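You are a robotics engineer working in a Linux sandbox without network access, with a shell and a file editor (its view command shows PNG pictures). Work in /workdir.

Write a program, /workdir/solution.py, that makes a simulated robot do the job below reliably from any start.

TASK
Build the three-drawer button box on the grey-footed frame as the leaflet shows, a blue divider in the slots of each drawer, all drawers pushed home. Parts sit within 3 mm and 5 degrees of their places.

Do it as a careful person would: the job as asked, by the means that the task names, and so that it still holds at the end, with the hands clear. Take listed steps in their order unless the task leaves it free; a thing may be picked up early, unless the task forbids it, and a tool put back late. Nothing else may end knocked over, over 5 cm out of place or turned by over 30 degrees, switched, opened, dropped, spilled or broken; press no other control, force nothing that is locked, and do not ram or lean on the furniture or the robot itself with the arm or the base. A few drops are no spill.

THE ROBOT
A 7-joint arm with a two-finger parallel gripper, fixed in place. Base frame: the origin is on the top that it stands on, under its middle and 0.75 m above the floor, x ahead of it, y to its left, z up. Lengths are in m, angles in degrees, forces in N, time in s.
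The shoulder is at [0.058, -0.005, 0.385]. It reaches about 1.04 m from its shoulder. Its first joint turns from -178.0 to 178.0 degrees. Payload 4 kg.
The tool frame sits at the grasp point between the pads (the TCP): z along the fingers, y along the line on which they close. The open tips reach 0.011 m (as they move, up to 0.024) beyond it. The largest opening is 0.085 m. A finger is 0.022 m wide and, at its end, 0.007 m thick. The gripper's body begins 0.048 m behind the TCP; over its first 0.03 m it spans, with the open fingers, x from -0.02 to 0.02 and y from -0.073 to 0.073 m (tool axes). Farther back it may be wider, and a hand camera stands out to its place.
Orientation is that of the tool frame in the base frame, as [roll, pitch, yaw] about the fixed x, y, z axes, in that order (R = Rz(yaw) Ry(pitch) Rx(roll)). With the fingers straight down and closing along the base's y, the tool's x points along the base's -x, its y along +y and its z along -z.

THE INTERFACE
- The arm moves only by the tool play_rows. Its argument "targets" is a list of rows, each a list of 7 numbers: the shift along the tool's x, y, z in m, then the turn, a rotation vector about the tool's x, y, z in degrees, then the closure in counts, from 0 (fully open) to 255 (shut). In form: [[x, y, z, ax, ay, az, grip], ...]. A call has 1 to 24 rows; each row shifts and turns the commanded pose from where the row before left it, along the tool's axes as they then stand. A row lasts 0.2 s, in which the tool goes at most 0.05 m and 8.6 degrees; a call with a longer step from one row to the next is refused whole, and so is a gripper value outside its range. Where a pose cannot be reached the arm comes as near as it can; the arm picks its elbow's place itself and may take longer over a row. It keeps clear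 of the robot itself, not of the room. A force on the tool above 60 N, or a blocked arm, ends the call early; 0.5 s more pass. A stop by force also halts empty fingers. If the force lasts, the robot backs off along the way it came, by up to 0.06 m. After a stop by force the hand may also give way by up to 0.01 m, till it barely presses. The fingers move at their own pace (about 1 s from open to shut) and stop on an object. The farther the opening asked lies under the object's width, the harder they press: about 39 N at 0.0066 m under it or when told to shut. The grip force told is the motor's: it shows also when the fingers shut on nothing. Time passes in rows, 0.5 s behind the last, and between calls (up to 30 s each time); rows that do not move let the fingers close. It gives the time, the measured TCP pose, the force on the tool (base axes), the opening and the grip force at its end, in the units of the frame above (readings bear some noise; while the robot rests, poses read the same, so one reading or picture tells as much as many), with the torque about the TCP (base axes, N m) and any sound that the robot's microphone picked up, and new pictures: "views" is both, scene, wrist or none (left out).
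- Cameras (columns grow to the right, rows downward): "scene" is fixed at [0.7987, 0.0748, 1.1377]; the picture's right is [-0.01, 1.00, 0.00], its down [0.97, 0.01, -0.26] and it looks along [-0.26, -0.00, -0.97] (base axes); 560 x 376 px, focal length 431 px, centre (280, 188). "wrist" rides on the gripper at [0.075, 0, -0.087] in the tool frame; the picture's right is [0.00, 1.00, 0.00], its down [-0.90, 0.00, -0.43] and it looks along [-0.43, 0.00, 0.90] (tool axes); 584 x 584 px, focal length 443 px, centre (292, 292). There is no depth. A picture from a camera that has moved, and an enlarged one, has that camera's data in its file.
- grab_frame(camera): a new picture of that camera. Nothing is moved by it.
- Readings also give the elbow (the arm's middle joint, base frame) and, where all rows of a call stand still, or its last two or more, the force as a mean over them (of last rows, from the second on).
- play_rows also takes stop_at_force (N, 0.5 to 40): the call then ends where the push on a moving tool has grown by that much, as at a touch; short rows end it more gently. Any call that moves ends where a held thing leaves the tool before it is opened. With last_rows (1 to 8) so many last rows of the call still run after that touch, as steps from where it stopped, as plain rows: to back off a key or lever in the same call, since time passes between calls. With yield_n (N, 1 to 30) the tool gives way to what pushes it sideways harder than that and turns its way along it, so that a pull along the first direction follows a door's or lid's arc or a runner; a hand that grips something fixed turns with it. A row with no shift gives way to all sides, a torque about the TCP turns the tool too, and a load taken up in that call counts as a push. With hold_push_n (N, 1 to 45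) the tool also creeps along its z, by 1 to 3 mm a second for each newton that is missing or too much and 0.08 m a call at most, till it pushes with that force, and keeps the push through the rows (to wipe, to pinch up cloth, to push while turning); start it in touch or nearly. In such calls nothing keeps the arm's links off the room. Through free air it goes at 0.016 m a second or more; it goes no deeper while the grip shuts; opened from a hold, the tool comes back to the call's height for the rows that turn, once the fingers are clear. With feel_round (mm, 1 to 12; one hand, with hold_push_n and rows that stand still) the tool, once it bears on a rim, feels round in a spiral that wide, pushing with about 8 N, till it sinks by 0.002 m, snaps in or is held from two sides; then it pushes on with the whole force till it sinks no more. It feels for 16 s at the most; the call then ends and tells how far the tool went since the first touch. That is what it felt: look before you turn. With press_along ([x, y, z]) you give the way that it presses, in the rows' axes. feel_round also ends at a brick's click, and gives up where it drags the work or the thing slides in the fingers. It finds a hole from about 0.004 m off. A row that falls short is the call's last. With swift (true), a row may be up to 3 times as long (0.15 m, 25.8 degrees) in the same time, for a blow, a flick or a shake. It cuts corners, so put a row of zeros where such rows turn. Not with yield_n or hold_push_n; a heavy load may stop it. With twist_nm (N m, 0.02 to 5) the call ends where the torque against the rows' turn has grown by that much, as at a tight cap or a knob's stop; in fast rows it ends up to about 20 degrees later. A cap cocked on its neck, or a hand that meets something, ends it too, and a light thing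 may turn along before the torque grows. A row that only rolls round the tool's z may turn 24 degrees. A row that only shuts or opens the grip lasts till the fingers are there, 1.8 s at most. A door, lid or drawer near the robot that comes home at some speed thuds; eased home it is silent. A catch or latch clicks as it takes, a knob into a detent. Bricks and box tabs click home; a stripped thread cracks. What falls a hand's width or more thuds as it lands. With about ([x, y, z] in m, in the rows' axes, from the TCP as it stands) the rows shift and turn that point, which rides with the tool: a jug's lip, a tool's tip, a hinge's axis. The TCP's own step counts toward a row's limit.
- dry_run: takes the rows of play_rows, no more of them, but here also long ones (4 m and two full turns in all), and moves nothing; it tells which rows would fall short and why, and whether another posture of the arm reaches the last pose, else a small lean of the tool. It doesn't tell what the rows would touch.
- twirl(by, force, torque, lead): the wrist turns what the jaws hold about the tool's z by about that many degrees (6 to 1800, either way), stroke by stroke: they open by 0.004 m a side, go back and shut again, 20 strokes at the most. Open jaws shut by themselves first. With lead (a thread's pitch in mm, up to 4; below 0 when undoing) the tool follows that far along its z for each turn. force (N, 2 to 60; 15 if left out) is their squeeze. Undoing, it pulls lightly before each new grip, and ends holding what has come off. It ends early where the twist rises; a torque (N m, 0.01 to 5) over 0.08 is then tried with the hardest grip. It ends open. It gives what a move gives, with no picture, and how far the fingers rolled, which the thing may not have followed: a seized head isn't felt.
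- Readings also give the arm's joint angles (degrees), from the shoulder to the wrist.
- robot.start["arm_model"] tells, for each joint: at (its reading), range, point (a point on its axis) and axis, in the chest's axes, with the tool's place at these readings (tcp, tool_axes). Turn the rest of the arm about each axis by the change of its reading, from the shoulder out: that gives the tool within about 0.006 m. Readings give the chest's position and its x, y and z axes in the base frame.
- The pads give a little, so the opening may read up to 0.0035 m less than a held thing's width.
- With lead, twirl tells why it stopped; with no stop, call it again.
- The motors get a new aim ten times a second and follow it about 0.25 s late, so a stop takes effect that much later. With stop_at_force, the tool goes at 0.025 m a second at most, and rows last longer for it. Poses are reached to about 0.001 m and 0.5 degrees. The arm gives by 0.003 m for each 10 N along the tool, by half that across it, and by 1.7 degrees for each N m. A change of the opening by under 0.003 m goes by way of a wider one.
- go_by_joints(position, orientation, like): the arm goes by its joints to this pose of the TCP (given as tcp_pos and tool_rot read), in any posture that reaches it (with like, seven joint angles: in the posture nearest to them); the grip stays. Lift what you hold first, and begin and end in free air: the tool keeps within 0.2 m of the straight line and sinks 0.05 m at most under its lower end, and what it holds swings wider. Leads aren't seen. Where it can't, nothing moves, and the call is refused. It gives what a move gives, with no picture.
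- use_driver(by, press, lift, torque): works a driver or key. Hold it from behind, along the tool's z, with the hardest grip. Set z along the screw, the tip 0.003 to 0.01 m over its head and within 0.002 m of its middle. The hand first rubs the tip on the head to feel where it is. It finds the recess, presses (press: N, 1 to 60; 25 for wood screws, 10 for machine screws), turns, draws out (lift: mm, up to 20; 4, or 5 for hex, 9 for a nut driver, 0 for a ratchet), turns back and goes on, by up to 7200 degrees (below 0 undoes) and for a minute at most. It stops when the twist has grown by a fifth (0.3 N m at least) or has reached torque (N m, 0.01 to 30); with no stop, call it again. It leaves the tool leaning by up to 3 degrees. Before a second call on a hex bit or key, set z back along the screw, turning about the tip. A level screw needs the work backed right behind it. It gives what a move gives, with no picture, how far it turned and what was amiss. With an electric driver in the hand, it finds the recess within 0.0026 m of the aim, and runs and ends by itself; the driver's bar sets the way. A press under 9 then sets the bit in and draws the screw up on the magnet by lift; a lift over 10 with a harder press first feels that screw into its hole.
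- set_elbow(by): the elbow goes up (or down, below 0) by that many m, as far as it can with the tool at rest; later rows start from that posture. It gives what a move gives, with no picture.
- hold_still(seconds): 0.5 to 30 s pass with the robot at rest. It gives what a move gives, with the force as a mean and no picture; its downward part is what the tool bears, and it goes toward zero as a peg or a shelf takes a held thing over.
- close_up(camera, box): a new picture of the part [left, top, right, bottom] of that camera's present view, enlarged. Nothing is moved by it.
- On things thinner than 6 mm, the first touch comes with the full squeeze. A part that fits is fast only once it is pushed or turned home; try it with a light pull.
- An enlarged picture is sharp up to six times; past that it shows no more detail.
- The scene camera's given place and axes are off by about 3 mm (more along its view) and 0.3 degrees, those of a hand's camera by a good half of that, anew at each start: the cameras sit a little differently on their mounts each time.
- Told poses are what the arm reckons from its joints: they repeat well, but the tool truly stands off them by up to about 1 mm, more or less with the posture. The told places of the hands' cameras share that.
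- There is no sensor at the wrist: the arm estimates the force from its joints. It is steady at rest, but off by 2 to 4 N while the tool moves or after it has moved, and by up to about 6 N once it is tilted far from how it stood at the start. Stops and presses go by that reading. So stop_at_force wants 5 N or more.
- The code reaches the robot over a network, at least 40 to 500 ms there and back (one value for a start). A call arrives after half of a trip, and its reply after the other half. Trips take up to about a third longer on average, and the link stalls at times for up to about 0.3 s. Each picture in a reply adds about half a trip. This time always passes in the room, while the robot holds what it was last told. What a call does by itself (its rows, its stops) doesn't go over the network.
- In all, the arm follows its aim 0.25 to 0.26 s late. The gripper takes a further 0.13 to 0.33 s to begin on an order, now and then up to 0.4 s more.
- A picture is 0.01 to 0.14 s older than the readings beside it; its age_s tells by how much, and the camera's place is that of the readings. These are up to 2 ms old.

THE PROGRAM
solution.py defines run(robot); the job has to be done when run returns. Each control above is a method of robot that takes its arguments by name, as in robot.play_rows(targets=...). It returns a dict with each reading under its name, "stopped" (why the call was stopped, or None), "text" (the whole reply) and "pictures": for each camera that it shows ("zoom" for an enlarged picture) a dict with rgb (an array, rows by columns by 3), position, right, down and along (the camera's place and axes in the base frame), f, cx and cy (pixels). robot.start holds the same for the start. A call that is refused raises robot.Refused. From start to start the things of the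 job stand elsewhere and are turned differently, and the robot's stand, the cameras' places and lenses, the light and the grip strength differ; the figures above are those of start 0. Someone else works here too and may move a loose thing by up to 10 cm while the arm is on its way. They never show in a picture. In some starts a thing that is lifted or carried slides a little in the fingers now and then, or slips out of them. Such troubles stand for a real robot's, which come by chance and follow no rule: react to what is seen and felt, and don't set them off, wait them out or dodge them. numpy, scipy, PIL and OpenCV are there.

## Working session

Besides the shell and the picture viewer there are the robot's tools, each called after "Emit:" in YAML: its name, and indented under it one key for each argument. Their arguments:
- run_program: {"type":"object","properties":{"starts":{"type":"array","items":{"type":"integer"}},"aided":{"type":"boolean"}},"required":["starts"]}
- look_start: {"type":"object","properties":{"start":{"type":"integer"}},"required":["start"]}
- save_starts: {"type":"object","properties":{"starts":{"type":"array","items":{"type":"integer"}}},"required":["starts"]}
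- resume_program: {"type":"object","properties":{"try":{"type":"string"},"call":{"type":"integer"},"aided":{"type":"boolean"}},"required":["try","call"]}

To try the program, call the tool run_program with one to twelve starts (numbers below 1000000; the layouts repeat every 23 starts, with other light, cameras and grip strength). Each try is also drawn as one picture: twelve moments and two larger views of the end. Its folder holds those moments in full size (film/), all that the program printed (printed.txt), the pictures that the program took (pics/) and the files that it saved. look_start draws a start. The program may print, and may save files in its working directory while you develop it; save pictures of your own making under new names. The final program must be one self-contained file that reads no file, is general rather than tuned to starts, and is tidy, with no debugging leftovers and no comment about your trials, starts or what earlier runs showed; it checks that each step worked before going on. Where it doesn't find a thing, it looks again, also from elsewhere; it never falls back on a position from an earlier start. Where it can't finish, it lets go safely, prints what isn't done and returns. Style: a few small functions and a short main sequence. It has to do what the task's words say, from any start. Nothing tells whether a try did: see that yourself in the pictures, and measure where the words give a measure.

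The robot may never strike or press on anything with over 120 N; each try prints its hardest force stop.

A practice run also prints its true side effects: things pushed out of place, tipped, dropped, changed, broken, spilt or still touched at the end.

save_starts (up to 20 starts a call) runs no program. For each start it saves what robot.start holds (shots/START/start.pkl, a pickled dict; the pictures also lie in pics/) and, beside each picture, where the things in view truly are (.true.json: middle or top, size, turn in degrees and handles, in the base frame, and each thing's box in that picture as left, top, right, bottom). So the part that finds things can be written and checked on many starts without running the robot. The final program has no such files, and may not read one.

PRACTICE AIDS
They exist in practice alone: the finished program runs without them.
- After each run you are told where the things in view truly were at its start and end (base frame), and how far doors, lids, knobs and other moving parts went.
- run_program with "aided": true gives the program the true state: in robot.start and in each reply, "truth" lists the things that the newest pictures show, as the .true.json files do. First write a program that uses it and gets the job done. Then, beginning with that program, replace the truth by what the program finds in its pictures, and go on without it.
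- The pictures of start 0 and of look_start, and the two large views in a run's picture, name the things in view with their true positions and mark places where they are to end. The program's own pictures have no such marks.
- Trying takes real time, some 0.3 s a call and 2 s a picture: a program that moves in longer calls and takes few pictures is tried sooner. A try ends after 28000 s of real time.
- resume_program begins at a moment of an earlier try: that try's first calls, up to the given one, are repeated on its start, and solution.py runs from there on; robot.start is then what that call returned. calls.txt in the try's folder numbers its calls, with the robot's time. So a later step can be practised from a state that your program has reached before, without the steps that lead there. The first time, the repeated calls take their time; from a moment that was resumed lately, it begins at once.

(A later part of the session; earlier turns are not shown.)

```bash
cd /workdir; head -c 9000 runs/037_start3/printed.txt; echo ......; wc runs/037_start3/printed.txt
```

```text
[   0.0 c0] recover put_back False w 18.0
[ 258.1 c1] attempt 1 divider
[ 258.1 c1] survey {'divider': 1}
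[ 263.0 c5]    v2 search_inside divider share 0.16 n 178 d [ 9.1 -2.8 -0.1] [0.02, 0.03, 4.42] [422.3 254.8  14.4] yaw 166.80 tilt 0.42,0.06
No divider can be taken as things lie
[ 263.0 c5] tip_out drawer [433.  257.9  32.9]
[ 263.0 c5] fetch drawer [430.1 249.4  11.4] yaw 162.38 tilt 0.44,0.07 at [-24.1 -56.5  50.7] down [ 0.7 -0.2 -0.7] roll 0 w 3 dip 0 cost 13.2 joints [ 42.3  23.9   5.1 110.   -0.1  43.1  35.4]
[ 271.8 c7]    STOP stopped in row 7: the arm was blocked (forearm on something  [2.3, -0.5, -0.3] [0.4571, 0.2479, 0.116] [92.7, 63.1, 49.9, 122.6, 74.9, 1.0, 20.6]
[ 271.8 c7]    TEXT ['the forearm leant on something, up to 32 N']
Step 1: stopped in row 7: the arm was blocked (forearm on something outside); the commanded pose is now the measured one
[ 271.8 c7] recover put_back False w 18.0
[ 273.1 c8] attempt 0 drawer
[ 273.1 c8] survey {'divider': 1}
[ 276.9 c10]    elbow [74.3, 30.8, 21.6, 120.3, 64.2, 35.5, 49.6]
[ 280.9 c14]    v5 search_inside divider share 0.47 n 174 d [ 0.  -1.7 -0. ] [-0.03, -0.0, -0.11] [430.6 251.   14.4] yaw 162.27 tilt 0.45,0.04
No drawer can be taken as things lie
[ 280.9 c14] tip_out drawer [433.  257.9  32.9]
[ 280.9 c14] fetch drawer [430.1 249.4  11.4] yaw 162.38 tilt 0.44,0.07 at [ 24.1 -56.5  50.7] down [-0.7  0.2 -0.7] roll 0 w 3 dip 0 cost 13.6 joints [ 74.5  30.9  21.6 120.4  64.1  35.5  49.5]
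[ 295.7 c20]    v6 sight drawer share 0.77 n 357 d [ 0.2 -0.8  0.2] [-0.36, 0.17, -0.32] [430.1 250.2  11.6] yaw 162.07 tilt 0.28,-0.29
[ 295.7 c20]    v6 free drawer share 0.79 surplus 106 mid [433.1 258.6  33.1] up [0.0, -0.01, 1.0]
[ 295.7 c20]    v6 fallen drawer share 0.79 surplus 106 blue 0.11 mid [433.1 258.6  33.1] low 11.0 up [0.0, -0.01, 1.0]
[ 295.7 c20]    fetch error drawer 1.3 [ 0.2 -0.8  0.2] [-0.4  0.2 -0.3]
[ 301.4 c22]    ease 30 left [-0.8  0.1 -0.3] [-0.  0. -0.] F [-0.9, 0.0, -0.5]
[ 304.1 c24]    v7 fetch drawer share 0.95 n 134 d [0. 0. 0.] [-0.01, 0.0, -0.16] [430.4 250.4  11.6] yaw 162.04 tilt 0.18,-0.39
[ 304.1 c24]    v7 fetch drawer share 0.88 n 156 d [ 0.2 -0.1  0.2] [-0.16, 0.25, 0.16] [430.6 250.2  11.7] yaw 162.04 tilt -0.07,-0.16
solution.py:1591: UserWarning: Gimbal lock detected. Setting third angle to zero since it is not possible to uniquely determine all angles.
  _S['job'] = job; _p(name, show(job, *a, **k)); return f(job, *a, **k)
[ 329.6 c35] REFUSED go_by_joints it found no way there; nothing moved
[ 350.3 c44] insert drawer pull 30 misses 0 w 2.7 joints [44.8 65.1  0.2 27.  -0.1 88.   0.4]
[ 356.8 c47]    v8 in_hand drawer share 0.91 n 137 d [0.  0.1 0. ] [0.47, -0.0, -0.14]  
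[ 356.8 c47]    v8 sight base share 0.87 n 86 d [ 0.7 -1.5 -0.3] [0.11, 0.32, 0.33] [429.1 249.    7.1] yaw 161.68 tilt 0.15,0.17
[ 362.3 c50]    v9 in_hand drawer share 0.90 n 137 d [0. 0. 0.] [0.01, -0.0, -0.04]  
[ 377.9 c55]    ease 62 left [-0.6  0.3 -2. ] [-0.  -0.2  0.1] F [-1.1, 1.3, 4.0]
[ 378.9 c56]    v10 in_hand drawer share 0.91 n 113 d [0. 0. 0.] [0.07, -0.0, -0.05]  
[ 378.9 c56]    insert error drawer 1.8 [-0.9  0.8  1. ] [-0.2  0.2  0. ]
[ 378.9 c56] let_go [430.1 249.   12. ] yaw 161.73 tilt -0.07,-0.00 joints [ 21.8  73.5  -2.3  62.  -25.7  82.2 -29.1] ideal [ 23.3  73.8   0.   60.8   0.   82.6 -41.5]
[ 385.6 c60]    v11 sight drawer share 0.86 n 304 d [ 0.5  0.  -0.5] [-0.23, -0.31, -0.14] [429.6 249.1  11.5] yaw 161.59 tilt 0.24,-0.24
[ 385.6 c60]    v11 refresh base share 0.96 n 113 d [1.3 1.2 0.1] [-0.05, 0.02, 0.17] [427.5 248.3   7.2] yaw 161.85 tilt 0.12,0.12
[ 385.6 c60]    in_place error drawer 2.4 [-1.7 -0.4  0.4] [-0.4 -0.1 -0.3]
[ 385.6 c60] attempt 1 divider
[ 385.6 c60] survey {'divider': 1}
[ 391.2 c64]    v13 identify divider share 0.39 surplus -59 blue 0.00 n 220 [207.8 470.7   5.9] yaw 49.00 tilt -0.06,-0.00
[ 391.2 c64]    v13 free divider share 0.55 surplus -39 mid [271.7 438.4  13. ] up [-0.93, -0.18, 0.31]
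[ 391.2 c64]    v13 fallen divider share 0.55 surplus -39 blue 0.00 mid [271.7 438.4  13. ] low -3.9 up [-0.93, -0.18, 0.31]
[ 394.8 c66]    v15 search_inside divider share 0.56 n 61 d [ 0.6 -1.3 -0. ] [-0.03, 0.0, 0.82] [429.4 250.6  14.5] yaw 162.41 tilt 0.23,-0.27
No divider can be taken as things lie
[ 394.8 c66] tip_out drawer [432.5 257.6  33.1]
[ 394.8 c66] fetch drawer [429.6 249.1  11.5] yaw 161.59 tilt 0.24,-0.24 at [ 24.1 -56.5  50.7] down [-0.7  0.2 -0.7] roll 0 w 3 dip 0 cost 13.1 joints [ 17.9  53.3  -2.5  72.4 -23.8  92.2 -31. ]
[ 401.8 c69]    v16 sight drawer share 0.90 n 301 d [ 0.1 -0.1  0.1] [-0.09, 0.22, -0.1] [429.6 249.3  11.6] yaw 161.48 tilt 0.02,-0.33
[ 401.8 c69]    fetch error drawer 0.5 [ 0.1 -0.1  0.1] [-0.1  0.2 -0.1]
[ 408.1 c72]    ease 30 left [-0.6 -0.  -0.3] [-0.1 -0.1 -0. ] F [-1.0, -0.4, -0.8]
[ 410.7 c74]    v17 fetch drawer share 0.90 n 121 d [ 0. -0.  0.] [-0.22, -0.0, 0.17] [429.7 249.5  11.9] yaw 161.79 tilt 0.02,-0.08
[ 410.7 c74]    v17 fetch drawer share 0.74 n 155 d [ 0.6 -0.  -0.2] [-0.01, 0.01, 0.03] [430.2 249.3  11.7] yaw 161.77 tilt 0.01,-0.05
[ 435.1 c85] REFUSED go_by_joints it found no way there; nothing moved
[ 456.1 c94] insert drawer pull 30 misses 0 w 2.7 joints [45.1 65.1  1.6 26.7 -1.3 88.3  0.7]
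[ 462.6 c97]    v18 in_hand drawer share 0.98 n 106 d [0.  0.1 0. ] [0.42, -0.0, -0.3]  
[ 462.6 c97]    v18 sight base share 0.97 n 88 d [-1.5 -1.   0.2] [0.09, 0.06, 0.12] [429.2 248.8   7.3] yaw 161.97 tilt 0.06,0.20
[ 468.1 c100]    v19 in_hand drawer share 0.98 n 106 d [0. 0. 0.] [0.01, -0.0, -0.02]  
[ 483.6 c105]    ease 61 left [ 0.8 -0.1 -1.8] [-0.3 -0.   0.1] F [-1.2, 0.6, 2.1]
[ 484.7 c106]    v20 in_hand drawer share 1.00 n 98 d [ 0.  -0.1  0. ] [-0.32, -0.0, 0.02]  
[ 484.7 c106]    insert error drawer 1.6 [0.6 0.9 0.8] [-0.   0.   0.1]
[ 484.7 c106] let_go [428.7 249.1  12.1] yaw 162.10 tilt 0.01,0.16 joints [ 22.4  73.   -1.2  63.  -26.7  81.7 -28.2] ideal [ 23.4  73.4   0.   61.8   0.   81.7 -41.4]
[ 491.3 c110]    v21 sight drawer share 0.86 n 302 d [ 0.5 -0.3 -0.7] [-0.32, -0.19, -0.12] [428.3 249.5  11.3] yaw 161.98 tilt 0.21,-0.16
[ 491.3 c110]    v21 refresh base share 0.99 n 96 d [0.8 0.5 0.1] [-0.06, 0.01, 0.33] [428.3 248.6   7.4] yaw 162.30 tilt 0.05,0.15
[ 491.3 c110]    in_place error drawer 0.8 [ 0.3  0.1 -0.1] [-0.2 -0.1 -0.2]
[ 491.3 c110] attempt 1 divider
[ 491.3 c110] survey {'divider': 1}
[ 497.0 c114]    v23 identify divider share 0.35 surplus -61 blue 0.00 n 220 [237.7 445.3   5.9] yaw -131.30 tilt 0.03,0.00
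[ 497.0 c114]    v23 free divider share 0.64 surplus -31 mid [180.4 487.5 -23.7] up [-0.1, -0.48, 0.87]
[ 497.0 c114]    v23 fallen divider share 0.64 surplus -31 blue 0.00 mid [180.4 487.5 -23.7] low -66.7 up [-0.1, -0.48, 0.87]
[ 500.7 c116]    v25 search_inside divider share 0.49 n 61 d [ 0.3 -1.2 -0. ] [-0.02, 0.0, 0.45] [428.4 250.7  14.3] yaw 162.53 tilt 0.16,-0.04
No divider can be taken as things lie
[ 500.7 c116] tip_out drawer [431.1 258.   32.8]
[ 500.7 c116] fetch drawer [428.3 249.5  11.3] yaw 162.07 tilt 0.17,-0.02 at [ 24.1 -56.5  50.7] down [-0.7  0.2 -0.7] roll 0 w 3 dip 0 cost 13.4 joints [ 18.8  52.7  -1.2  73.2 -24.3  91.9 -30.7]
[ 507.7 c119]    v26 sight drawer share 0.80 n 342 d [-0.2 -0.2  0.4] [-0.29, 0.04, -0.24] [428.5 249.6  11.7] yaw 161.84 tilt 0.12,-0.30
[ 507.7 c119]    v26 free drawer share 0.73 surplus 85 mid [431.3 258.   33.4] up [0.01, -0.01, 1.0]
[ 507.7 c119]    v26 fallen drawer share 0.73 surplus 85 blue 0.11 mid [431.3 258.   33.4] low 10.8 up [0.01, -0.01, 1.0]
[ 507.7 c119]    fetch error drawer 1.0 [-0.2 -0.2  0.4] [-0.3  0.  -0.2]
[ 513.0 c121]    ease 30 left [-0.1  0.6 -0.7] [0.  0.1 0.2] F [-1.4, -0.1, -0.1]
[ 515.8 c123]    v27 fetch drawer share 0.87 n 113 d [ 0.  -0.1  0. ] [-0.04, 0.0, 0.08] [428.6 249.3  11.9] yaw 162.02 tilt 0.02,-0.27
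[ 515.8 c123]    v27 fetch drawer share 0.76 n 155 d [ 0.2 -0.   0.3] [-0.15, -0.1, 0.07] [428.4 249.3  11.6] yaw 162.07 tilt 0.13,-0.12
[ 540.1 c134] REFUSED go_by_joints it found no way there; nothing moved
[ 561.3 c143] insert drawer pull 30 misses 0 w 2.7 joints [45.1 64.8  1.3 27.6 -1.  87.6  0.5]
[ 567.8 c146]    v28 in_hand drawer share 0.98 n 107 d [0.  0.2 0. ] [0.58, -0.0, -0.24]  
[ 567.8 c146]    v28 sight base share 0.95 n 85 d [-0.7  0.3  0.7] [-0.2, 0.07, -0.09] [428.9 248.1   8.2] yaw 162.21 tilt -0.03,-0.05
[ 573.2 c149]    v29 in_hand drawer share 0.99 n 107 d [0. 0. 0.] [0.02, -0.0, -0.05]  
[ 588.8 c154]    ease 62 left [ 0.3 -0.9 -1.9] [-0.1 -0.2 -0.2] F [0.2, 2.0, 1.4]
[ 589.9 c155]    v30 in_hand drawer share 1.00 n 102 d [ 0.  -0.2  0. ] [-0.65, -0.0, 0.27]  
[ 589.9 c155]    insert error drawer 2.7 [0.3 0.6 1.6] [0.8 0.2 0.2]
[ 589.9 c155] let_go [428.7 248.5  13.8] yaw 162.36 tilt -0.27,0.77 joints [ 22.5  72.8  -1.4  62.9 -26.3  81.9 -28.6] ideal [ 23.6  73.2   0.   61.7   0.   81.9 -41.4]
[ 596.7 c159]    v31 sight drawer share 0.66 n 327 d [ 0.3  0.2 -0.2] [0.11, -0.07, -0.27] [428.4 248.4  13.5] yaw 162.10 tilt -0.21,0.......
  527  9226 52680 runs/037_start3/printed.txt
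```

```bash
cd /workdir; cat src/a_geo.py src/b_vision.py
```

```text
"""Builds the three-drawer button box. Lengths are in mm, angles in degrees, poses are 4x4 matrices."""
import collections
import contextlib
import copy
import functools
import itertools

import cv2
import numpy as np
from numpy.linalg import inv, norm
from scipy.optimize import least_squares
from scipy.spatial.transform import Rotation


class Trouble(Exception):
    """A step did not go as planned."""


class Slid(Trouble):
    """The part has moved too far in the fingers to be put in its place."""


# ---------------------------------------------------------------- geometry

def pose(position=(0, 0, 0), turn=(0, 0, 0)):
    """The pose with that position and rotation vector."""
    matrix = np.eye(4)
    matrix[:3, :3] = Rotation.from_rotvec(np.array(turn, float), degrees=True).as_matrix()
    matrix[:3, 3] = position
    return matrix


def spin(yaw):
    return pose(turn=(0, 0, yaw))


def moved(matrix, shift):
    result = matrix.copy()
    result[:3, 3] += shift
    return result


def raised(matrix, height):
    return moved(matrix, (0, 0, height))


def apply(matrix, points):
    return np.asarray(points) @ matrix[:3, :3].T + matrix[:3, 3]


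def offset(start, end):
    """Shift and rotation vector from one pose to another, in the axes of the first."""
    step = inv(start) @ end
    return np.r_[step[:3, 3], Rotation.from_matrix(step[:3, :3]).as_rotvec(degrees=True)]


def heading(vector):
    return np.degrees(np.arctan2(vector[1], vector[0]))


def wrap(angle):
    return (angle + 180) % 360 - 180


def block(x, y, z, mirror=''):
    """Boxes as [low corner, high corner]: the given one and its mirror images along the named axes."""
    signs = itertools.product(*[(1, -1) if axis in mirror else (1,) for axis in 'xyz'])
    return [np.sort(np.array([x, y, z], float).T * sign, axis=0) for sign in signs]


def carcass(height):
    return (block((56, 70), (46, 60), (0, height), 'xy') + block((56, 60), (-46, 46), (0, height), 'x')
            + block((-56, 56), (57, 60), (0, height)) + block((-56, 56), (-60, 57), (0, 4)))


# Each shape has its origin in the middle of its underside and its front toward -y.
SHAPES = {
    'frame': carcass(50),
    'base': carcass(50) + block((-74, 74), (-60, 64), (-8, 0)),
    'tray': carcass(26) + block((-56, 56), (-60, -57), (4, 26)),
    'drawer': (block((52, 55), (-58, 58), (0, 43), 'x') + block((-52, 52), (55, 58), (0, 43), 'y')
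               + block((-52, 52), (-55, 55), (0, 3)) + block((1.9, 4.7), (49, 55), (3, 31), 'xy')
               + block((-22, 22), (-73, -58), (28.5, 31.5)) + block((-22, 22), (-76, -73), (17, 31.5))),
    'divider': block((-1.5, 1.5), (-54.3, 54.3), (3, 38)) + block((-1.5, 1.5), (-51.3, 51.3), (0, 3)),
    'rack': (block((-58, 58), (-40, 40), (0, 6)) + block((2, 38), (-40, 40), (6, 18), 'x')
             + block((42, 58), (-40, 40), (6, 18), 'x')),
    'pads': block((-11, 11), (42.6, 49.7), (-26, 11), 'y'),       # of the open gripper, in the tool frame
    'leaflet': block((-210, 210), (0, 1), (0, 305)),
    'table': block((-2000, 2000), (-2000, 2000), (-50, -6)),
    'stand': block((-95, 125), (-130, 227), (0, 105)) + block((-105, -5), (122, 222), (0, 1200)),
}
PEGS = block((60, 66), (50, 56), (50, 58), 'xy')

# The leaflet's steps, and each part's place in the frame or drawer that takes it.
STEPS = ['drawer', 'divider', 'frame', 'drawer', 'divider', 'frame', 'drawer', 'divider', 'tray']
SEATS = {'drawer': (0, -1, 4), 'divider': (0, 0, 3), 'frame': (0, 0, 50), 'tray': (0, 0, 50)}

# Each part's place in the box, and as SHAPES[n] the box as a whole after n steps.
PLACES = [np.zeros(3)] + [np.add(SEATS[kind], (0, 0, n // 3 * 50)) + np.multiply(SEATS['drawer'], kind == 'divider')
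                          for n, kind in enumerate(STEPS)]
SHAPES.update({n: [box + place for kind, place in zip(['base', *STEPS[:n]], PLACES) for box in SHAPES[kind]]
               for n in range(len(PLACES))})


@functools.cache
def edge_points(kind):
    """Points on the edges of a shape, and the direction of the edge at each."""
    boxes, spacing = np.array(SHAPES[kind]), {'pads': 1.5, 'divider': 2, 'leaflet': 8}.get(kind, 4)
    points, axes = [], []
    for corners, axis in itertools.product(boxes, range(3)):
        length = corners[1, axis] - corners[0, axis]
        count = int(length // spacing) or int(length > 2.5)
        for u, v, k in itertools.product((0, 1), (0, 1), range(count)):
            points.append(corners[0] + np.roll([(k + 0.5) / count, u, v], axis) * (corners[1] - corners[0]))
            axes.append(axis)
    points, axes, unit = np.array(points), np.array(axes), np.eye(3)
    filled = 0
    for u, v in itertools.product((0.1, -0.1), repeat=2):
        probe = (points + u * unit[(axes + 1) % 3] + v * unit[(axes + 2) % 3])[:, None]
        filled = filled + ((probe > boxes[:, 0]) & (probe < boxes[:, 1])).all(2).any(1)
    return points[filled % 2 == 1], unit[axes[filled % 2 == 1]]


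class Thing:
    """A union of boxes at a pose; it may bring edge points of its own."""

    def __init__(self, kind, where, boxes=None, edges=None):
        self.kind, self.pose, self.edges = kind, where, edges
        self.boxes = np.array(SHAPES[kind] + PEGS * (kind in ('frame', 'base')) if boxes is None else boxes)

    def at(self, where):
        return Thing(self.kind, where, self.boxes, self.edges)

    def grown(self, margin):
        return Thing(self.kind, self.pose, self.boxes + np.array([[-1], [1]]) * margin)

    @property
    def corners(self):
        return apply(self.pose, list(itertools.product(*zip(self.boxes.min((0, 1)), self.boxes.max((0, 1))))))

    @property
    def middle(self):
        return self.corners.mean(0)

    @property
    def upright(self):
        return self.pose[2, 2] > 0.999

    def turned(self, turn):
        """The thing turned about its middle, by a rotation vector in its own axes."""
        other = self.at(self.pose @ pose(turn=turn))
        return other.at(moved(other.pose, self.middle - other.middle))

    def resting(self, spot):
        """The thing with its middle over the spot and its lowest corner at the spot's height."""
        return self.at(moved(self.pose, np.subtract(spot, (*self.middle[:2], self.corners[:, 2].min()))))

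    def error(self, where):
        """How far its worst corner is from where it would be at that pose."""
        return norm(self.corners - self.at(where).corners, axis=1).max()

    def hides(self, points, eye):
        """Which of the points it hides from the eye."""
        local = inv(self.pose)
        start = apply(local, points)[:, None]
        ray = apply(local, eye) - start + 1e-9
        low, high = (self.boxes[:, 0] + 0.1 - start) / ray, (self.boxes[:, 1] - 0.1 - start) / ray
        enter, leave = np.minimum(low, high).max(2), np.maximum(low, high).min(2)
        return ((enter < leave) & (leave > 0) & (leave < 1)).any(1)

    def gap(self, others):
        """Least clearance to the other things, by separating axes; below 0 where they overlap."""
        least, mine = np.inf, self.pose[:3, :3].T
        across = np.cross(mine[:, None], np.eye(3))
        for other in others:
            theirs = other.pose[:3, :3].T
            axes = np.concatenate([mine, theirs, *(theirs @ across)])
            size = norm(axes, axis=1, keepdims=True)
            axes = (axes / (size + 1e-9))[size[:, 0] > 0.02]
            (a, span_a), (b, span_b) = self.shadows(axes), other.shadows(axes)
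            least = min(least, (abs(a[:, None] - b) - span_a[:, None] - span_b).max(2).min())
        return least

    def shadows(self, axes):
        """Middle and half length of each box along each of the axes."""
        low, high = self.boxes[:, 0], self.boxes[:, 1]
        return apply(self.pose, (low + high) / 2) @ axes.T, (high - low) / 2 @ abs(axes @ self.pose[:3, :3]).T


# ---------------------------------------------------------------- fitting shapes to pictures

RESTING = np.array([50, 50, 2, 0.3, 0.3, 50])       # how far a fit may stray from its guess, per axis
FALLEN = np.array([50, 50, 50, 20, 20, 20])         # the same for a thing that may lie at a slant,
KNOWN = np.array([2, 2, 0.3, 0.1, 0.1, 0.5])        # for one that has just been measured,
SLIDING = np.array([1, 1e-3, 1, 1e-3, 0.5, 1e-3])   # for a part that slides between the pads,
FIRM = np.array([1e-3, 5, 1e-3, 1, 1e-3, 0.5])      # and for one that doesn't, in the tool's axes
GOOD = 0.65                                         # share of a thing's edge points that a sound fit matches


def sample(image, pixels):
    return cv2.remap(image, pixels.astype(np.float32), None, cv2.INTER_LINEAR)


def colour_levels(yellow):
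    """The yellowness of grey things, and that above which a pixel is wood."""
    level = cv2.threshold(np.uint8(np.clip(128 + 128 * yellow, 0, 255)), 0, 1, cv2.THRESH_OTSU)[0] / 128 - 1
    return np.median(yellow[yellow <= level + 0.01]), level


class Camera:
    """A camera at a pose, with the things known to be in its way."""

    def __init__(self, picture, where, blockers=()):
        self.eye, self.to_camera, self.blockers = where[:3, 3], inv(where), list(blockers)
        self.focal, self.centre = picture['f'], np.array([picture['cx'], picture['cy']]) - 0.5
        self.size = np.array(picture['rgb'].shape[1::-1])

    def project(self, points):
        local = apply(self.to_camera, points)
        return local[..., :2] / np.maximum(local[..., 2:], 1) * self.focal + self.centre

    def scale(self, point):
        """Pixels per mm at that point."""
        return self.focal / norm(point - self.eye)

    def outline(self, thing):
        """Which pixels lie within the thing's outline."""
        vertices = apply(thing.pose, [vertex for box in thing.boxes for vertex in itertools.product(*box.T)])
        hull = cv2.convexHull(np.int32(16 * self.project(vertices)))
        return cv2.fillConvexPoly(np.zeros(self.size[::-1], np.uint8), hull, 1, shift=4) > 0

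    def visible(self, thing, others=(), stride=1):
        """The thing's edge points that are in plain view, and their directions."""
        points, directions = (part[::stride] for part in thing.edges or edge_points(thing.kind))
        points, directions = apply(thing.pose, points), directions @ thing.pose[:3, :3].T
        pixels = self.project(points)
        seen = ((pixels > 4) & (pixels < self.size - 5)).all(1)
        for blocker in others if thing.edges else (thing, *self.blockers, *others):
            seen[seen] = ~blocker.hides(points[seen], self.eye)
        return points[seen], directions[seen]

    def sight(self, thing, pivot, others=(), stride=1):
        """The visible edge points as pixels, normals, and pixel motion per mm and degree about the pivot."""
        points, directions = self.visible(thing, others, stride)
        pixels = self.project(points)
        along = self.project(points + 0.1 * directions) - pixels
        normals = along[:, ::-1] * [-1, 1] / (norm(along, axis=1, keepdims=True) + 1e-9)
        axes = pivot[:3, :3].T
        moves = [*axes, *(np.radians(np.cross(axis, points - pivot[:3, 3])) for axis in axes)]
        return pixels, normals, np.stack([(self.project(points + 0.01 * m) - pixels) / 0.01 for m in moves], 2)


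class View(Camera):
    """A camera with its picture, held as brightness and yellowness."""

    def __init__(self, picture, where, blockers=(), levels=None):
        super().__init__(picture, where, blockers)
        red, green, blue = cv2.split(cv2.GaussianBlur(np.log(picture['rgb'].astype(np.float32) + 12), (0, 0), 0.7))
        self.image, self.fields = np.dstack([(red + green + blue) / 3, (red + green) / 2 - blue]), {}
        self.levels = levels or colour_levels(self.image[..., 1])

    @property
    def blue(self):
        return self.image[..., 1] < self.levels[0] - 0.2

    def edge_field(self, blur):
        """Edge direction at each pixel as a doubled-angle vector, spread over about so many pixels."""
        level = max(0, round(2 * np.log2(blur / 0.7)))
        if level not in self.fields:
            dx, dy = (cv2.Sobel(self.image, -1, *order) / 8 for order in ((1, 0), (0, 1)))
            field = np.dstack([(dx * dx - dy * dy).sum(2), (2 * dx * dy).sum(2)])
            field /= norm(field, axis=2, keepdims=True) + 0.025 ** 2
            field = cv2.GaussianBlur(field, (0, 0), 0.7 * 2 ** (level / 2))
            self.fields[level] = field / (norm(field, axis=2, keepdims=True) + 0.7 * 2 ** (-level / 3))
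        return self.fields[level]

    def nearest_edges(self, pixels, normals, reach):
        """Distance along each normal to the nearest clear edge in the picture, and its contrast."""
        steps = np.arange(-reach - 1.5, reach + 1.51, 0.5)
        line = pixels[:, None] + steps[:, None] * normals[:, None]
        profile = sum(sample(self.image, line + k * normals[:, None, ::-1] * [-1, 1]) for k in (-1.5, 0, 1.5)) / 3
        slope = norm(profile[:, 2:] - profile[:, :-2], axis=2)
        before, here, after, steps = slope[:, :-2], slope[:, 1:-1], slope[:, 2:], steps[2:-2]
        merit = ((here > before) & (here >= after)) * np.minimum(here, 0.06) * np.exp(-1.4 * (steps / reach) ** 2)
        best = np.arange(len(pixels)), merit.argmax(1)
        fine = 0.25 * (before - after)[best] / np.minimum((before - 2 * here + after)[best], -1e-9)
        return steps[best[1]] + np.clip(fine, -0.5, 0.5), here[best] * (merit[best] > 0)


def shifted(thing, pivot, motion):
    return thing.at(pivot @ pose(motion[:3], motion[3:]) @ inv(pivot) @ thing.pose)


def strides(thing, step):
    """Shifts and turns that move the thing's edges by about that step."""
    return step * np.repeat([1, 120 / np.ptp(thing.boxes, (0, 1)).max()], 3)


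def scan(view, thing, pivot, reach, step, others=()):
    """Tries a grid of motions about the pivot; gives the best score and its match."""
    pixels, normals, motion = view.sight(thing, pivot, others, 3 if step > 3 else 1)
    if len(pixels) < 8:
        return 0, thing
    counts = np.round(reach / strides(thing, step) + 0.3).astype(int)
    grid = np.array(list(itertools.product(*[np.arange(-n, n + 1) for n in counts]))) * strides(thing, step)
    tried = pixels + (grid @ motion.reshape(-1, 6).T).reshape(len(grid), -1, 2)
    wanted = np.c_[normals[:, 0] ** 2 - normals[:, 1] ** 2, 2 * normals[:, 0] * normals[:, 1]]
    field = view.edge_field(0.6 * step * view.scale(thing.middle))
    scores = sample(field, tried).reshape(len(grid), -1) @ wanted.ravel() / (len(pixels) + 8)
    return scores.max(), shifted(thing, pivot, grid[scores.argmax()])


def polish(view, thing, pivot, slack, others=()):
    """Fits all six axes to the nearest edges; the result tells its share and surplus of matched edge points,
    among those that the free axes can move."""
    total, tolerance = np.zeros(6), max(1, 0.4 * view.scale(thing.middle))
    for reach in np.array([4, 3, 3, 2.5, 2.5, 2, 2, 2]) * tolerance:
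        fitted = shifted(thing, pivot, total)
        pixels, normals, motion = view.sight(fitted, pivot, others)
        rate = np.einsum('ni,nij->nj', normals, motion)
        telling = norm(rate * slack, axis=1) > 0.1 * slack.max() * view.scale(thing.middle)
        if telling.sum() < 20:
            fitted.share, fitted.surplus, fitted.count = 0, -np.inf, 0
            return fitted
        miss, contrast = view.nearest_edges(pixels, normals, reach)
        weight = np.clip(contrast / 0.04 - 0.25, 0, 1) / (1 + (3 * miss / reach) ** 2) ** 2
        total += np.linalg.solve(rate.T * weight @ rate + np.diag(1 / slack ** 2),
                                 rate.T @ (weight * miss) - total / slack ** 2)
    contrast = (contrast * (abs(miss) < tolerance))[telling]
    fitted.share, fitted.surplus = np.mean(contrast > 0.015), np.sum(np.clip(contrast / 0.05, 0, 1) - 0.45)
    fitted.count = len(contrast)
    return fitted


def locate(view, thing, reach, others=(), slack=RESTING, pivot=None):
    """Coarse-to-fine fit of a thing that is within that reach (three shifts, three turns) of its pose."""
    reach, step = np.array(reach, float), max(reach) / 4
    pivot = pose(thing.middle) if pivot is None else pivot
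    finest = max(0.5, 1.2 / view.scale(thing.middle))
    while step > 1.2 * finest:
        thing = scan(view, thing, pivot, reach, step, others)[1]
        reach, step = np.minimum(reach, strides(thing, 1.5 * step)), step / 2.5
    return polish(view, scan(view, thing, pivot, reach, finest, others)[1], pivot, slack, others)


def locate_fallen(view, thing, others=()):
    """Fits a thing that may lie at a slant: by turns its place in the picture, and its depth and slant."""
    step, pivot = 5, pose(thing.middle)
    pivot[:3, :3] = Rotation.align_vectors([view.eye - thing.middle], [(0, 0, 1)])[0].as_matrix()
    while step > max(0.5, 1 / view.scale(thing.middle)):
        for counts in 2 * [(2, 2, 0, 0, 0, 2), (0, 0, 4, 3, 3, 0)]:
            thing = scan(view, thing, pivot, strides(thing, step) * counts, step, others)[1]
        step /= 1.7
    return polish(view, thing, pivot, FALLEN, others)


def guesses(view, spot, rests, others, reach, count):
    """The best rough matches near a spot on the table among things at rest, each tried at every yaw."""
    turned = [thing.at(pose((*spot[:2], 0), (0, 0, yaw)) @ thing.pose) for thing in rests for yaw in range(0, 360, 15)]
    found = [scan(view, t, pose(t.middle), (reach, reach, 0, 0, 0, 6), min(reach / 7, 6), others) for t in turned]
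    return [thing for _, thing in sorted(found, key=lambda pair: -pair[0])[:count]]


def identify(view, spot, rests, others=(), reach=30):
    """The best fit near a spot among things that stand upright."""
    fine = min(2 * reach / 7, 12)
    fits = [locate(view, guess, strides(guess, fine) * [1, 1, 0, 0, 0, 1], others)
            for thing in rests for guess in guesses(view, spot, [thing], others, reach, 4)]
    return max(fits, key=lambda t: t.surplus)
```

```bash
cd /workdir; cat src/c_survey.py src/d_arm.py
```

```text
# ---------------------------------------------------------------- finding things on the table

CELL = 8
GRID = np.stack(np.meshgrid(np.arange(-500, 1200, CELL), np.arange(-900, 1100, CELL), [0.0]), -1)[:, :, 0]
LEANING = pose((0, -76, 0), (-30, 0, 0))                    # the leaflet, about its middle
BOX_SLANTS = [(0, 0, 0)] + [apply(spin(yaw), (slant, 0, 0)) for slant in (11, 24) for yaw in range(0, 360, 45)]
DIVIDER_SLANTS = [(0, 30, 0), (0, 50, 0), (0, 70, 0), (0, 90, 0), (14, 90, 14), (-14, 90, -14)]


def materials(view):
    """Per pixel: how much it looks like wood, like something grey, like something blue, and like an edge."""
    yellow, (grey, level) = view.image[..., 1], view.levels
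    blue, edges = np.clip(grey - yellow - 0.1, 0, 0.3), norm(view.edge_field(1), axis=2)
    maps = np.dstack([yellow >= level, yellow < level, blue, edges])
    return cv2.GaussianBlur(maps.astype(np.float32), (0, 0), 0.4 * CELL * view.scale(view.eye * [1, 1, 0]))


def table_maps(view, height):
    """The materials as they lie on a level plane at that height."""
    return cv2.split(sample(materials(view), view.project(GRID + [0, 0, height])))


def around(cells, inner, outer):
    """Mean of a map over a ring about each cell."""
    steps = np.arange(-(outer // CELL), outer // CELL + 1) * CELL
    radius = np.hypot(steps, steps[:, None])
    kernel = ((radius >= inner) & (radius <= outer)).astype(np.float32)
    return abs(cv2.filter2D(cells, -1, kernel / kernel.sum(), borderType=cv2.BORDER_CONSTANT))


def peaks(score, least, count):
    top = (score >= cv2.dilate(score, np.ones((13, 13)))) & (score > least)
    return list(GRID[top][np.argsort(-score[top])[:count]])


def box_spots(view, height=25):
    wood, grey, _, edges = table_maps(view, height)
    return peaks(around(grey, 0, 56) ** 3 * around(wood, 80, 112) * around(edges, 40, 72) ** 0.5, 0.04, 12)


def divider_spots(view):
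    wood, _, blue, _ = table_maps(view, 25)
    return peaks(around(blue, 0, 56) * around(wood, 0, 96), 0.0005, 4)


def find_leaflet(view):
    """The leaning sheet: print within its outline and wood along its foot and sides."""
    _, grey, _, edges = table_maps(view, 130)
    spots = peaks(around(grey * edges, 0, 136) * around(grey, 0, 136) ** 2, 0, 3)
    cells = np.vstack([GRID[::2, ::2][norm(GRID[::2, ::2] - spot, axis=2) < 200] for spot in spots])[:, None]
    wood, grey, _, edges = cv2.split(materials(view))
    printed = cv2.GaussianBlur(grey * edges, (0, 0), 20 * view.scale(spots[0]))
    inside = [(x, 0, z) for x in np.linspace(-195, 195, 9) for z in np.linspace(15, 290, 7)]
    outside = [(x, 0, -15) for x in range(-200, 201, 40)] + [(x, 0, z) for x in (-225, 225) for z in range(15, 200, 40)]
    best = []
    for yaw in range(0, 360, 5):
        rest = spin(yaw) @ LEANING
        ray = view.eye - cells[:, 0]
        facing = np.clip(-ray @ rest[:3, 1] / norm(ray, axis=1), 0, 1)
        score = facing * (sample(printed - 0.1 * grey - wood, view.project(cells + apply(rest, inside))).sum(1)
                          + sample(0.5 * wood - printed, view.project(cells + apply(rest, outside))).sum(1))
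        best.append((score.max(), pose(cells[score.argmax(), 0]) @ rest))
    return locate(view, Thing('leaflet', max(best, key=lambda pair: pair[0])[1]), (24, 24, 0, 0, 0, 6))


def has_foot(view, frame):
    """Whether there is grey foot, not wood, beside the walls of a frame."""
    rim = apply(frame.pose, [(x, y, 0.2) for x in (-67, 67) for y in range(-36, 37, 8)])
    yellow = sample(view.image, view.project(rim)[None])[0, ~frame.hides(rim, view.eye), 1]
    return 2 * np.sum(yellow < np.mean(view.levels)) > len(yellow)


def unknown_blue(view, known):
    return functools.reduce(lambda rest, thing: rest & ~view.outline(thing.grown(2)), known, view.blue)


def blue_only(view, known):
    """The view with all edges blurred away but those of blue things that aren't known yet."""
    keep = cv2.GaussianBlur(cv2.dilate(np.float32(unknown_blue(view, known)), np.ones((13, 13))), (0, 0), 3)
    smooth, result = cv2.GaussianBlur(view.image, (0, 0), 12), copy.copy(view)
    result.image, result.fields = smooth + keep[..., None] * (view.image - smooth), {}
    return result


def blueness(view, thing):
    inside = view.outline(thing)
    return np.sum(view.blue & inside) / (inside.sum() + 1)


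def plausible(view, fit):
    return fit.corners[:, 2].min() > -25 and (fit.kind != 'divider' or blueness(view, fit) > 0.7)


def foot_cut(view, divider):
    """How much is cut off the two corners at a divider's foot."""
    steps, cut = np.array(list(itertools.product(np.arange(-8, 3, 0.25), repeat=2))), 0
    for end in (1, -1):
        points = apply(divider.pose, (0, 54.3 * end, 0) + steps @ [(0, end, 0), (0, 0, -1)])
        blue = steps[sample(np.float32(view.blue), view.project(points)[None])[0] > 0.5]
        cut += blue.max(0, initial=-8).sum() - blue.sum(1).max(initial=-16)
    return cut


def settled(view, fit, others):
    """A fallen part's fit, or a level one on the table or the rack if that suits the view about as well.
    A lying divider's cut corners tell which edge is its foot."""
    up, ray = fit.pose[2, :3], fit.middle - view.eye
    level = fit.turned(Rotation.align_vectors([up], [np.eye(3)[abs(up).argmax()] * np.sign(max(up, key=abs))])[0]
                       .as_rotvec(degrees=True))
    drops = level.corners[:, 2].min() - np.array([0, 6, 18] if fit.kind == 'divider' else [0])
    levels = [locate(view, level.at(moved(level.pose, -ray * drop / ray[2])), (3, 3, 0, 0, 0, 2), others)
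              for drop in drops]
    best = max(levels + [fit], key=lambda t: t.share + t.surplus / 400 - 0.08 * (t is fit))
    flipped, tilt = best.turned((180, 0, 0)), best.pose[2, 2]
    if fit.kind == 'divider' and (tilt < 0 if abs(tilt) > 0.9 else foot_cut(view, flipped) > foot_cut(view, best) + 1):
        best.pose = flipped.pose
    return best


def identify_fallen(view, spot, kind, others, reach):
    """The best fit near a spot for a part that lies flat or at a slant."""
    part = Thing(kind, pose())
    slants, height = (DIVIDER_SLANTS, 9) if kind == 'divider' else (BOX_SLANTS, 0)
    rests = [part.turned(slant).resting((0, 0, spot[2] + height)) for slant in slants]
    fits = [locate_fallen(view, guess, others) for guess in guesses(view, spot, rests, others, reach, 8)]
    return settled(view, max(fits, key=lambda t: (plausible(view, t), t.surplus)), others)


# ---------------------------------------------------------------- measuring the part in the hand

def strip_marks(view, tool):
    """A held divider shows edge-on as a blue strip. Gives the rows of its ends and of its crease, NaN where unseen."""
    columns = np.arange(-24, 25) + int(view.centre[0])
    weight = np.clip(view.levels[0] - view.image[:, columns, 1] - 0.13, 0, 0.1)
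    rows, line = np.arange(len(weight)), weight @ columns / (weight.sum(1) + 1e-9)
    slope = np.gradient(sample(view.image, np.c_[line, rows][None])[0], axis=0)
    slope = norm(slope - cv2.blur(slope, (1, 15)), axis=1)
    front, back = view.project(apply(tool, [(11, 0, 20), (-11, 0, -12)]))[:, 1].astype(int)
    bare = rows[weight.sum(1) < 0.1]
    top, bottom = bare[bare < front].max(initial=-1), bare[bare > back].min(initial=len(rows))
    inner = rows[top + 9:front - 30]
    crease = inner[slope[inner].argmax()] if slope[inner].max(initial=0) > 0.02 else np.nan
    return np.array([top + 0.5 if 0 <= top < front - 1 else np.nan,
                     bottom - 0.5 if back + 1 < bottom < len(rows) else np.nan, crease])


def slid_divider(view, held, tool, others):
    """The least slide in the fingers that accounts for the divider's marks, unless two of them are where they were.
    The crease is faint and easily mistaken, so it counts only if it nearly agrees."""
    corners, marks = np.array(list(itertools.product((0,), (54.3, -54.3), (38, 3)))), strip_marks(view, tool)
    if any(thing.hides(apply(held.pose, corners[1::2]), view.eye).any() for thing in others):
        corners[1::2], marks[2] = corners[::2], np.nan

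    def slid(slide):
        return shifted(held, tool, (slide[0], 0, slide[1], 0, slide[2], 0))

    def misses(slide):
        rows = view.project(apply(slid(slide).pose, corners))[:, 1]
        top, bottom, crease = [rows.min(), rows.max(), rows[::2].min()] - marks
        return np.array([top, bottom, 3 * np.tanh(crease / 3)])

    if np.sum(abs(misses(np.zeros(3))) < 1.5) >= 2:
        return held
    fit = slid(least_squares(lambda slide: np.r_[np.nan_to_num(misses(slide)), slide / (3, 6, 3)], np.zeros(3)).x)
    if fit.error(held.pose) > 10:
        raise Slid('the divider has moved in the fingers')
    return fit


def slid_box(view, held, tool, others):
    """The small slide in the fingers that accounts for a box part's traced edges, if enough of them show."""
    others = [thing.grown(2) for thing in others]       # an edge vanishes where it touches its seat
    fit = polish(view, held, tool, SLIDING, others)
    if fit.count < 35:
        return held
    if fit.share < 0.65:
        starts = [shifted(held, tool, (0, 0, sunk, 0, turn, 0)) for sunk in (0, 3, 6) for turn in (-2, 0, 2)]
        fit = max((locate(view, start, (2, 0, 2, 0, 1, 0), others, SLIDING, tool) for start in starts),
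                  key=lambda t: t.surplus - t.error(held.pose) / 3)
        if fit.share < 0.78 or fit.error(held.pose) > 7:
            raise Slid(f'the {held.kind} has moved in the fingers')
    return fit


def traced(view, thing):
    """The thing with only the edges that the view shows clearly, each moved to just where it shows."""
    points, directions = view.visible(thing)
    pixels, normals, _ = view.sight(thing, pose())
    miss, contrast = view.nearest_edges(pixels, normals, 2.5)
    points, clear = apply(view.to_camera, points), (contrast > 0.025) & (abs(miss) < 2)
    points[:, :2] += miss[:, None] * normals * points[:, 2:] / view.focal
    edges = apply(inv(view.to_camera @ thing.pose), points[clear]), directions[clear] @ thing.pose[:3, :3]
    return Thing(thing.kind, thing.pose, thing.boxes, edges)


def in_hand(view, held, tool, others):
    """Where the held part is. A slide counts if it is too large for noise and suits the part's edges as well."""
    divider = held.kind == 'divider'
    firm = locate(view, held, (0, 3 * divider, 0, 0, 0, 0), others, FIRM, tool)
    slid = (slid_divider if divider else slid_box)(view, firm, tool, others)
    if slid.error(firm.pose) < (1.3 if divider else 0.6):
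        return firm
    slid = polish(view, slid, tool, FIRM, others)
    return slid if slid.share > firm.share - 0.06 else firm

# ---------------------------------------------------------------- the arm

SHOULDER = np.array([58, -5, 385.0])
UPPER_ARM, FOREARM, WRIST = 420.8, 314.4, 309.5
MOUNT = pose((75, 0, -87), (0, -25.49, 0)) @ spin(90)       # the wrist camera in the tool frame
PLAY = 15                                                   # how much wider than a part the fingers open
STILL = np.zeros(6)


def pointing(position, direction, lean=0):
    """Fingers down, the camera side facing that direction, and the fingertips leaning toward it."""
    return pose(position, (0, 0, direction)) @ pose(turn=(180, 0, 0)) @ pose(turn=(0, lean, 0))


def outward(bearing, radius, height, lean):
    """A tool pose in an upright plane through the shoulder."""
    return pointing(apply(spin(bearing), (radius, 0, height)) + SHOULDER * (1, 1, 0), bearing, lean)


def hand(tool, width=18, inner=None):
    """The gripper, its camera and the wrist at that tool pose and opening."""
    half = width / 2
    inner = half if inner is None else inner
    return Thing('hand', tool, block((-11, 11), (inner, half + 15), (-16, min(24, 27.6 - width / 5)), 'y')
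                 + block((-20, 20), (inner, half + 34), (-38, -16), 'y')
                 + block((-20, 20), (inner, max(64, half + 34)), (-56, -38), 'y')
                 + block((-20, 20), (-64, 64), (-95, -56)) + block((-56, 40), (-45, 45), (-360, -90))
                 + block((40, 102), (-45, 45), (-170, -90)) + block((40, 102), (-22, 22), (-170, -78)))


def wrist_of(tool):
    """From the shoulder to the middle of the wrist."""
    return apply(tool, (0, 0, -WRIST)) - SHOULDER


def facing_of(tool):
    return heading(tool[:3, 1]) + 90


def posture(tool):
    """Roughly the joint angles that reach a tool pose with the elbow up."""
    wrist = wrist_of(tool)
    span, bearing = np.clip(norm(wrist), 200, 730), heading(wrist)
    elbow = np.arccos((span ** 2 - UPPER_ARM ** 2 - FOREARM ** 2) / (2 * UPPER_ARM * FOREARM))
    shoulder = np.arccos(wrist[2] / norm(wrist)) - np.arcsin(FOREARM * np.sin(elbow) / span)
    fingers = (spin(-bearing) @ tool)[:3, 2]
    bend = wrap(np.degrees(np.arctan2(fingers[0], fingers[2]) - shoulder - elbow))
    return np.array([bearing, np.degrees(shoulder), 0, np.degrees(elbow), 0, bend, wrap(facing_of(tool) - bearing)])


def strain(tool):
    """How near a tool pose is to the arm's limits; infinite where it is beyond them."""
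    span, joints, lean = norm(wrist_of(tool)), posture(tool), np.degrees(np.arccos(min(1, -tool[2, 2])))
    room = np.array([(span - 262) / 60, (724 - span) / 50, (105 - abs(joints[5])) / 20,
                     (158 - lean / 2 - abs(joints[6])) / 35])
    return np.inf if room.min() < 0 else 2 * (np.clip(1 - room, 0, 1) ** 2).sum()


def within_reach(tool):
    """The tool pose, moved toward or away from the shoulder as far as the arm needs."""
    wrist = wrist_of(tool)
    radius = np.sqrt(max(np.clip(norm(wrist), 262, 724) ** 2 - wrist[2] ** 2, 0))
    return moved(tool, (*(wrist[:2] * (radius / norm(wrist[:2]) - 1)), 0))


def route(start, end):
    """Tool poses along a straight line, turning the way round that the last joint allows."""
    first, last = posture(start), posture(end)
    turn = last[6] - first[6] + wrap(last[0] - first[0])
    tilt = offset(spin(turn) @ start, end)[3:]
    shift = end[:3, 3] - start[:3, 3]
    count = int(max(norm(shift) / 36, np.hypot(turn, norm(tilt)) / 7.5)) + 1
    return [pose(start[:3, 3] + s * shift, (0, 0, s * turn)) @ moved(start, -start[:3, 3]) @ pose(turn=s * tilt)
            for s in np.arange(count + 1) / count]


class Arm:
    """The robot's controls, with its newest readings."""

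    def __init__(self, robot):
        self.robot, self.closure, self.lens = robot, 0, robot.start['pictures']['wrist']
        self.note(robot.start)
        self.levels = {camera: View(picture, pose()).levels for camera, picture in robot.start['pictures'].items()}
        pads = locate(View(self.lens, MOUNT), Thing('pads', pose()), (7, 7, 9, 0, 0, 0), slack=np.repeat([5, 1e-3], 3))
        self.mount = inv(pads.pose) @ MOUNT     # where the camera truly sits, by how it sees the open fingers

    def note(self, reply):
        self.tool = pose(1000 * np.array(reply['tcp_pos']))
        self.tool[:3, :3] = Rotation.from_euler('xyz', reply['tool_rot'], degrees=True).as_matrix()
        self.width, self.joints = 1000 * reply['gripper_width'], np.array(reply['joint angles'])
        self.elbow = 1000 * np.array(reply['elbow'])
        return reply

    def play(self, rows, **options):
        """Runs rows of shift and turn; gives the last reply, whose 'stopped' tells of an early end."""
        for first in range(0, len(rows), 24):
            targets = [[*map(float, row / [1000, 1000, 1000, 1, 1, 1]), self.closure] for row in rows[first:first + 24]]
            reply = self.note(self.robot.play_rows(targets=targets, **options))
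            if reply['stopped']:
                break
        return reply

    def rows(self, poses, step):
        """Rows through the poses; a pose given twice makes a pause."""
        rows = []
        for start, end in zip([self.tool, *poses], poses):
            way = offset(start, end)
            count = int(max(norm(way[:3]) / step, norm(way[3:]) / min(8, step))) + 1
            stops = [start @ pose(way[:3] * k / count, way[3:] * k / count) for k in range(count + 1)]
            rows += [offset(a, b) for a, b in zip(stops, stops[1:])]
        return rows

    def follow(self, *poses, step=45):
        stopped = self.play(self.rows(poses, step) + [STILL])['stopped']
        if stopped or norm(offset(self.tool, poses[-1])[:3]) > 25:
            raise Trouble(stopped or 'the arm did not get there')

    def glide(self, path):
        """Follows a long path in stages. The elbow swings out to the side as the hand turns, and is raised again."""
        stage = [path[0]]
        for count, where in enumerate(path, 1):
            stage.append(where)
            if abs(posture(where)[6] - posture(stage[0])[6]) > 40 or count == len(path):
                self.follow(*stage)
                stage = [where]
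                if abs(apply(spin(-heading(wrist_of(self.tool))), self.elbow - SHOULDER)[1]) > 75:
                    self.note(self.robot.set_elbow(by=0.3))

    def settle(self, goal):
        """Takes out what is left of the way to a near goal."""
        for _ in range(3):
            if abs(offset(self.tool, goal) / [2, 2, 3, 1, 1, 1]).max() > 0.12:
                self.follow(goal, goal)

    def ease(self, *poses, step=2.5, force=8):
        """Moves gently through the poses and stops at a touch; gives how far short it ended."""
        width = self.width
        self.play(self.rows(poses, step) + [STILL], stop_at_force=force)
        if self.width < 1 < width:
            raise Trouble('the part has slipped out')
        return norm(offset(self.tool, poses[-1])[:3])

    def grip(self, width):
        closure = int(np.clip(255 - 3 * width, 0, 255))
        if closure != self.closure:
            self.closure = closure
            self.play([STILL])

    def release(self):
        if self.closure == 255:
            self.grip(max(self.width, 3) + PLAY)

    def swing(self, goal):
        """Goes by the joints, in free air, and ends with the elbow up and the wrist unwound."""
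        try:
            reply = self.note(self.robot.go_by_joints(
                position=(goal[:3, 3] / 1000).tolist(), like=posture(goal).tolist(),
                orientation=Rotation.from_matrix(goal[:3, :3]).as_euler('xyz', degrees=True).tolist()))
        except self.robot.Refused:
            return self.glide([within_reach(where) for where in route(self.tool, goal)])
        if reply['stopped']:
            raise Trouble(reply['stopped'])

    def view(self, camera, box=None):
        """A new picture, or an enlarged part of one."""
        if box is None:
            picture = self.play([STILL], views=camera)['pictures'][camera]
        else:
            picture = self.robot.close_up(camera=camera, box=box)['pictures']['zoom']
        where = self.tool @ self.mount
        if camera == 'scene':
            where = pose(1000 * np.asarray(picture['position']))
            axes = np.array([picture['right'], picture['down'], picture['along']])
            where[:3, :3] = Rotation.from_matrix(axes.T).as_matrix()
        return View(picture, where, [hand(self.tool, self.width)], self.levels[camera])
```

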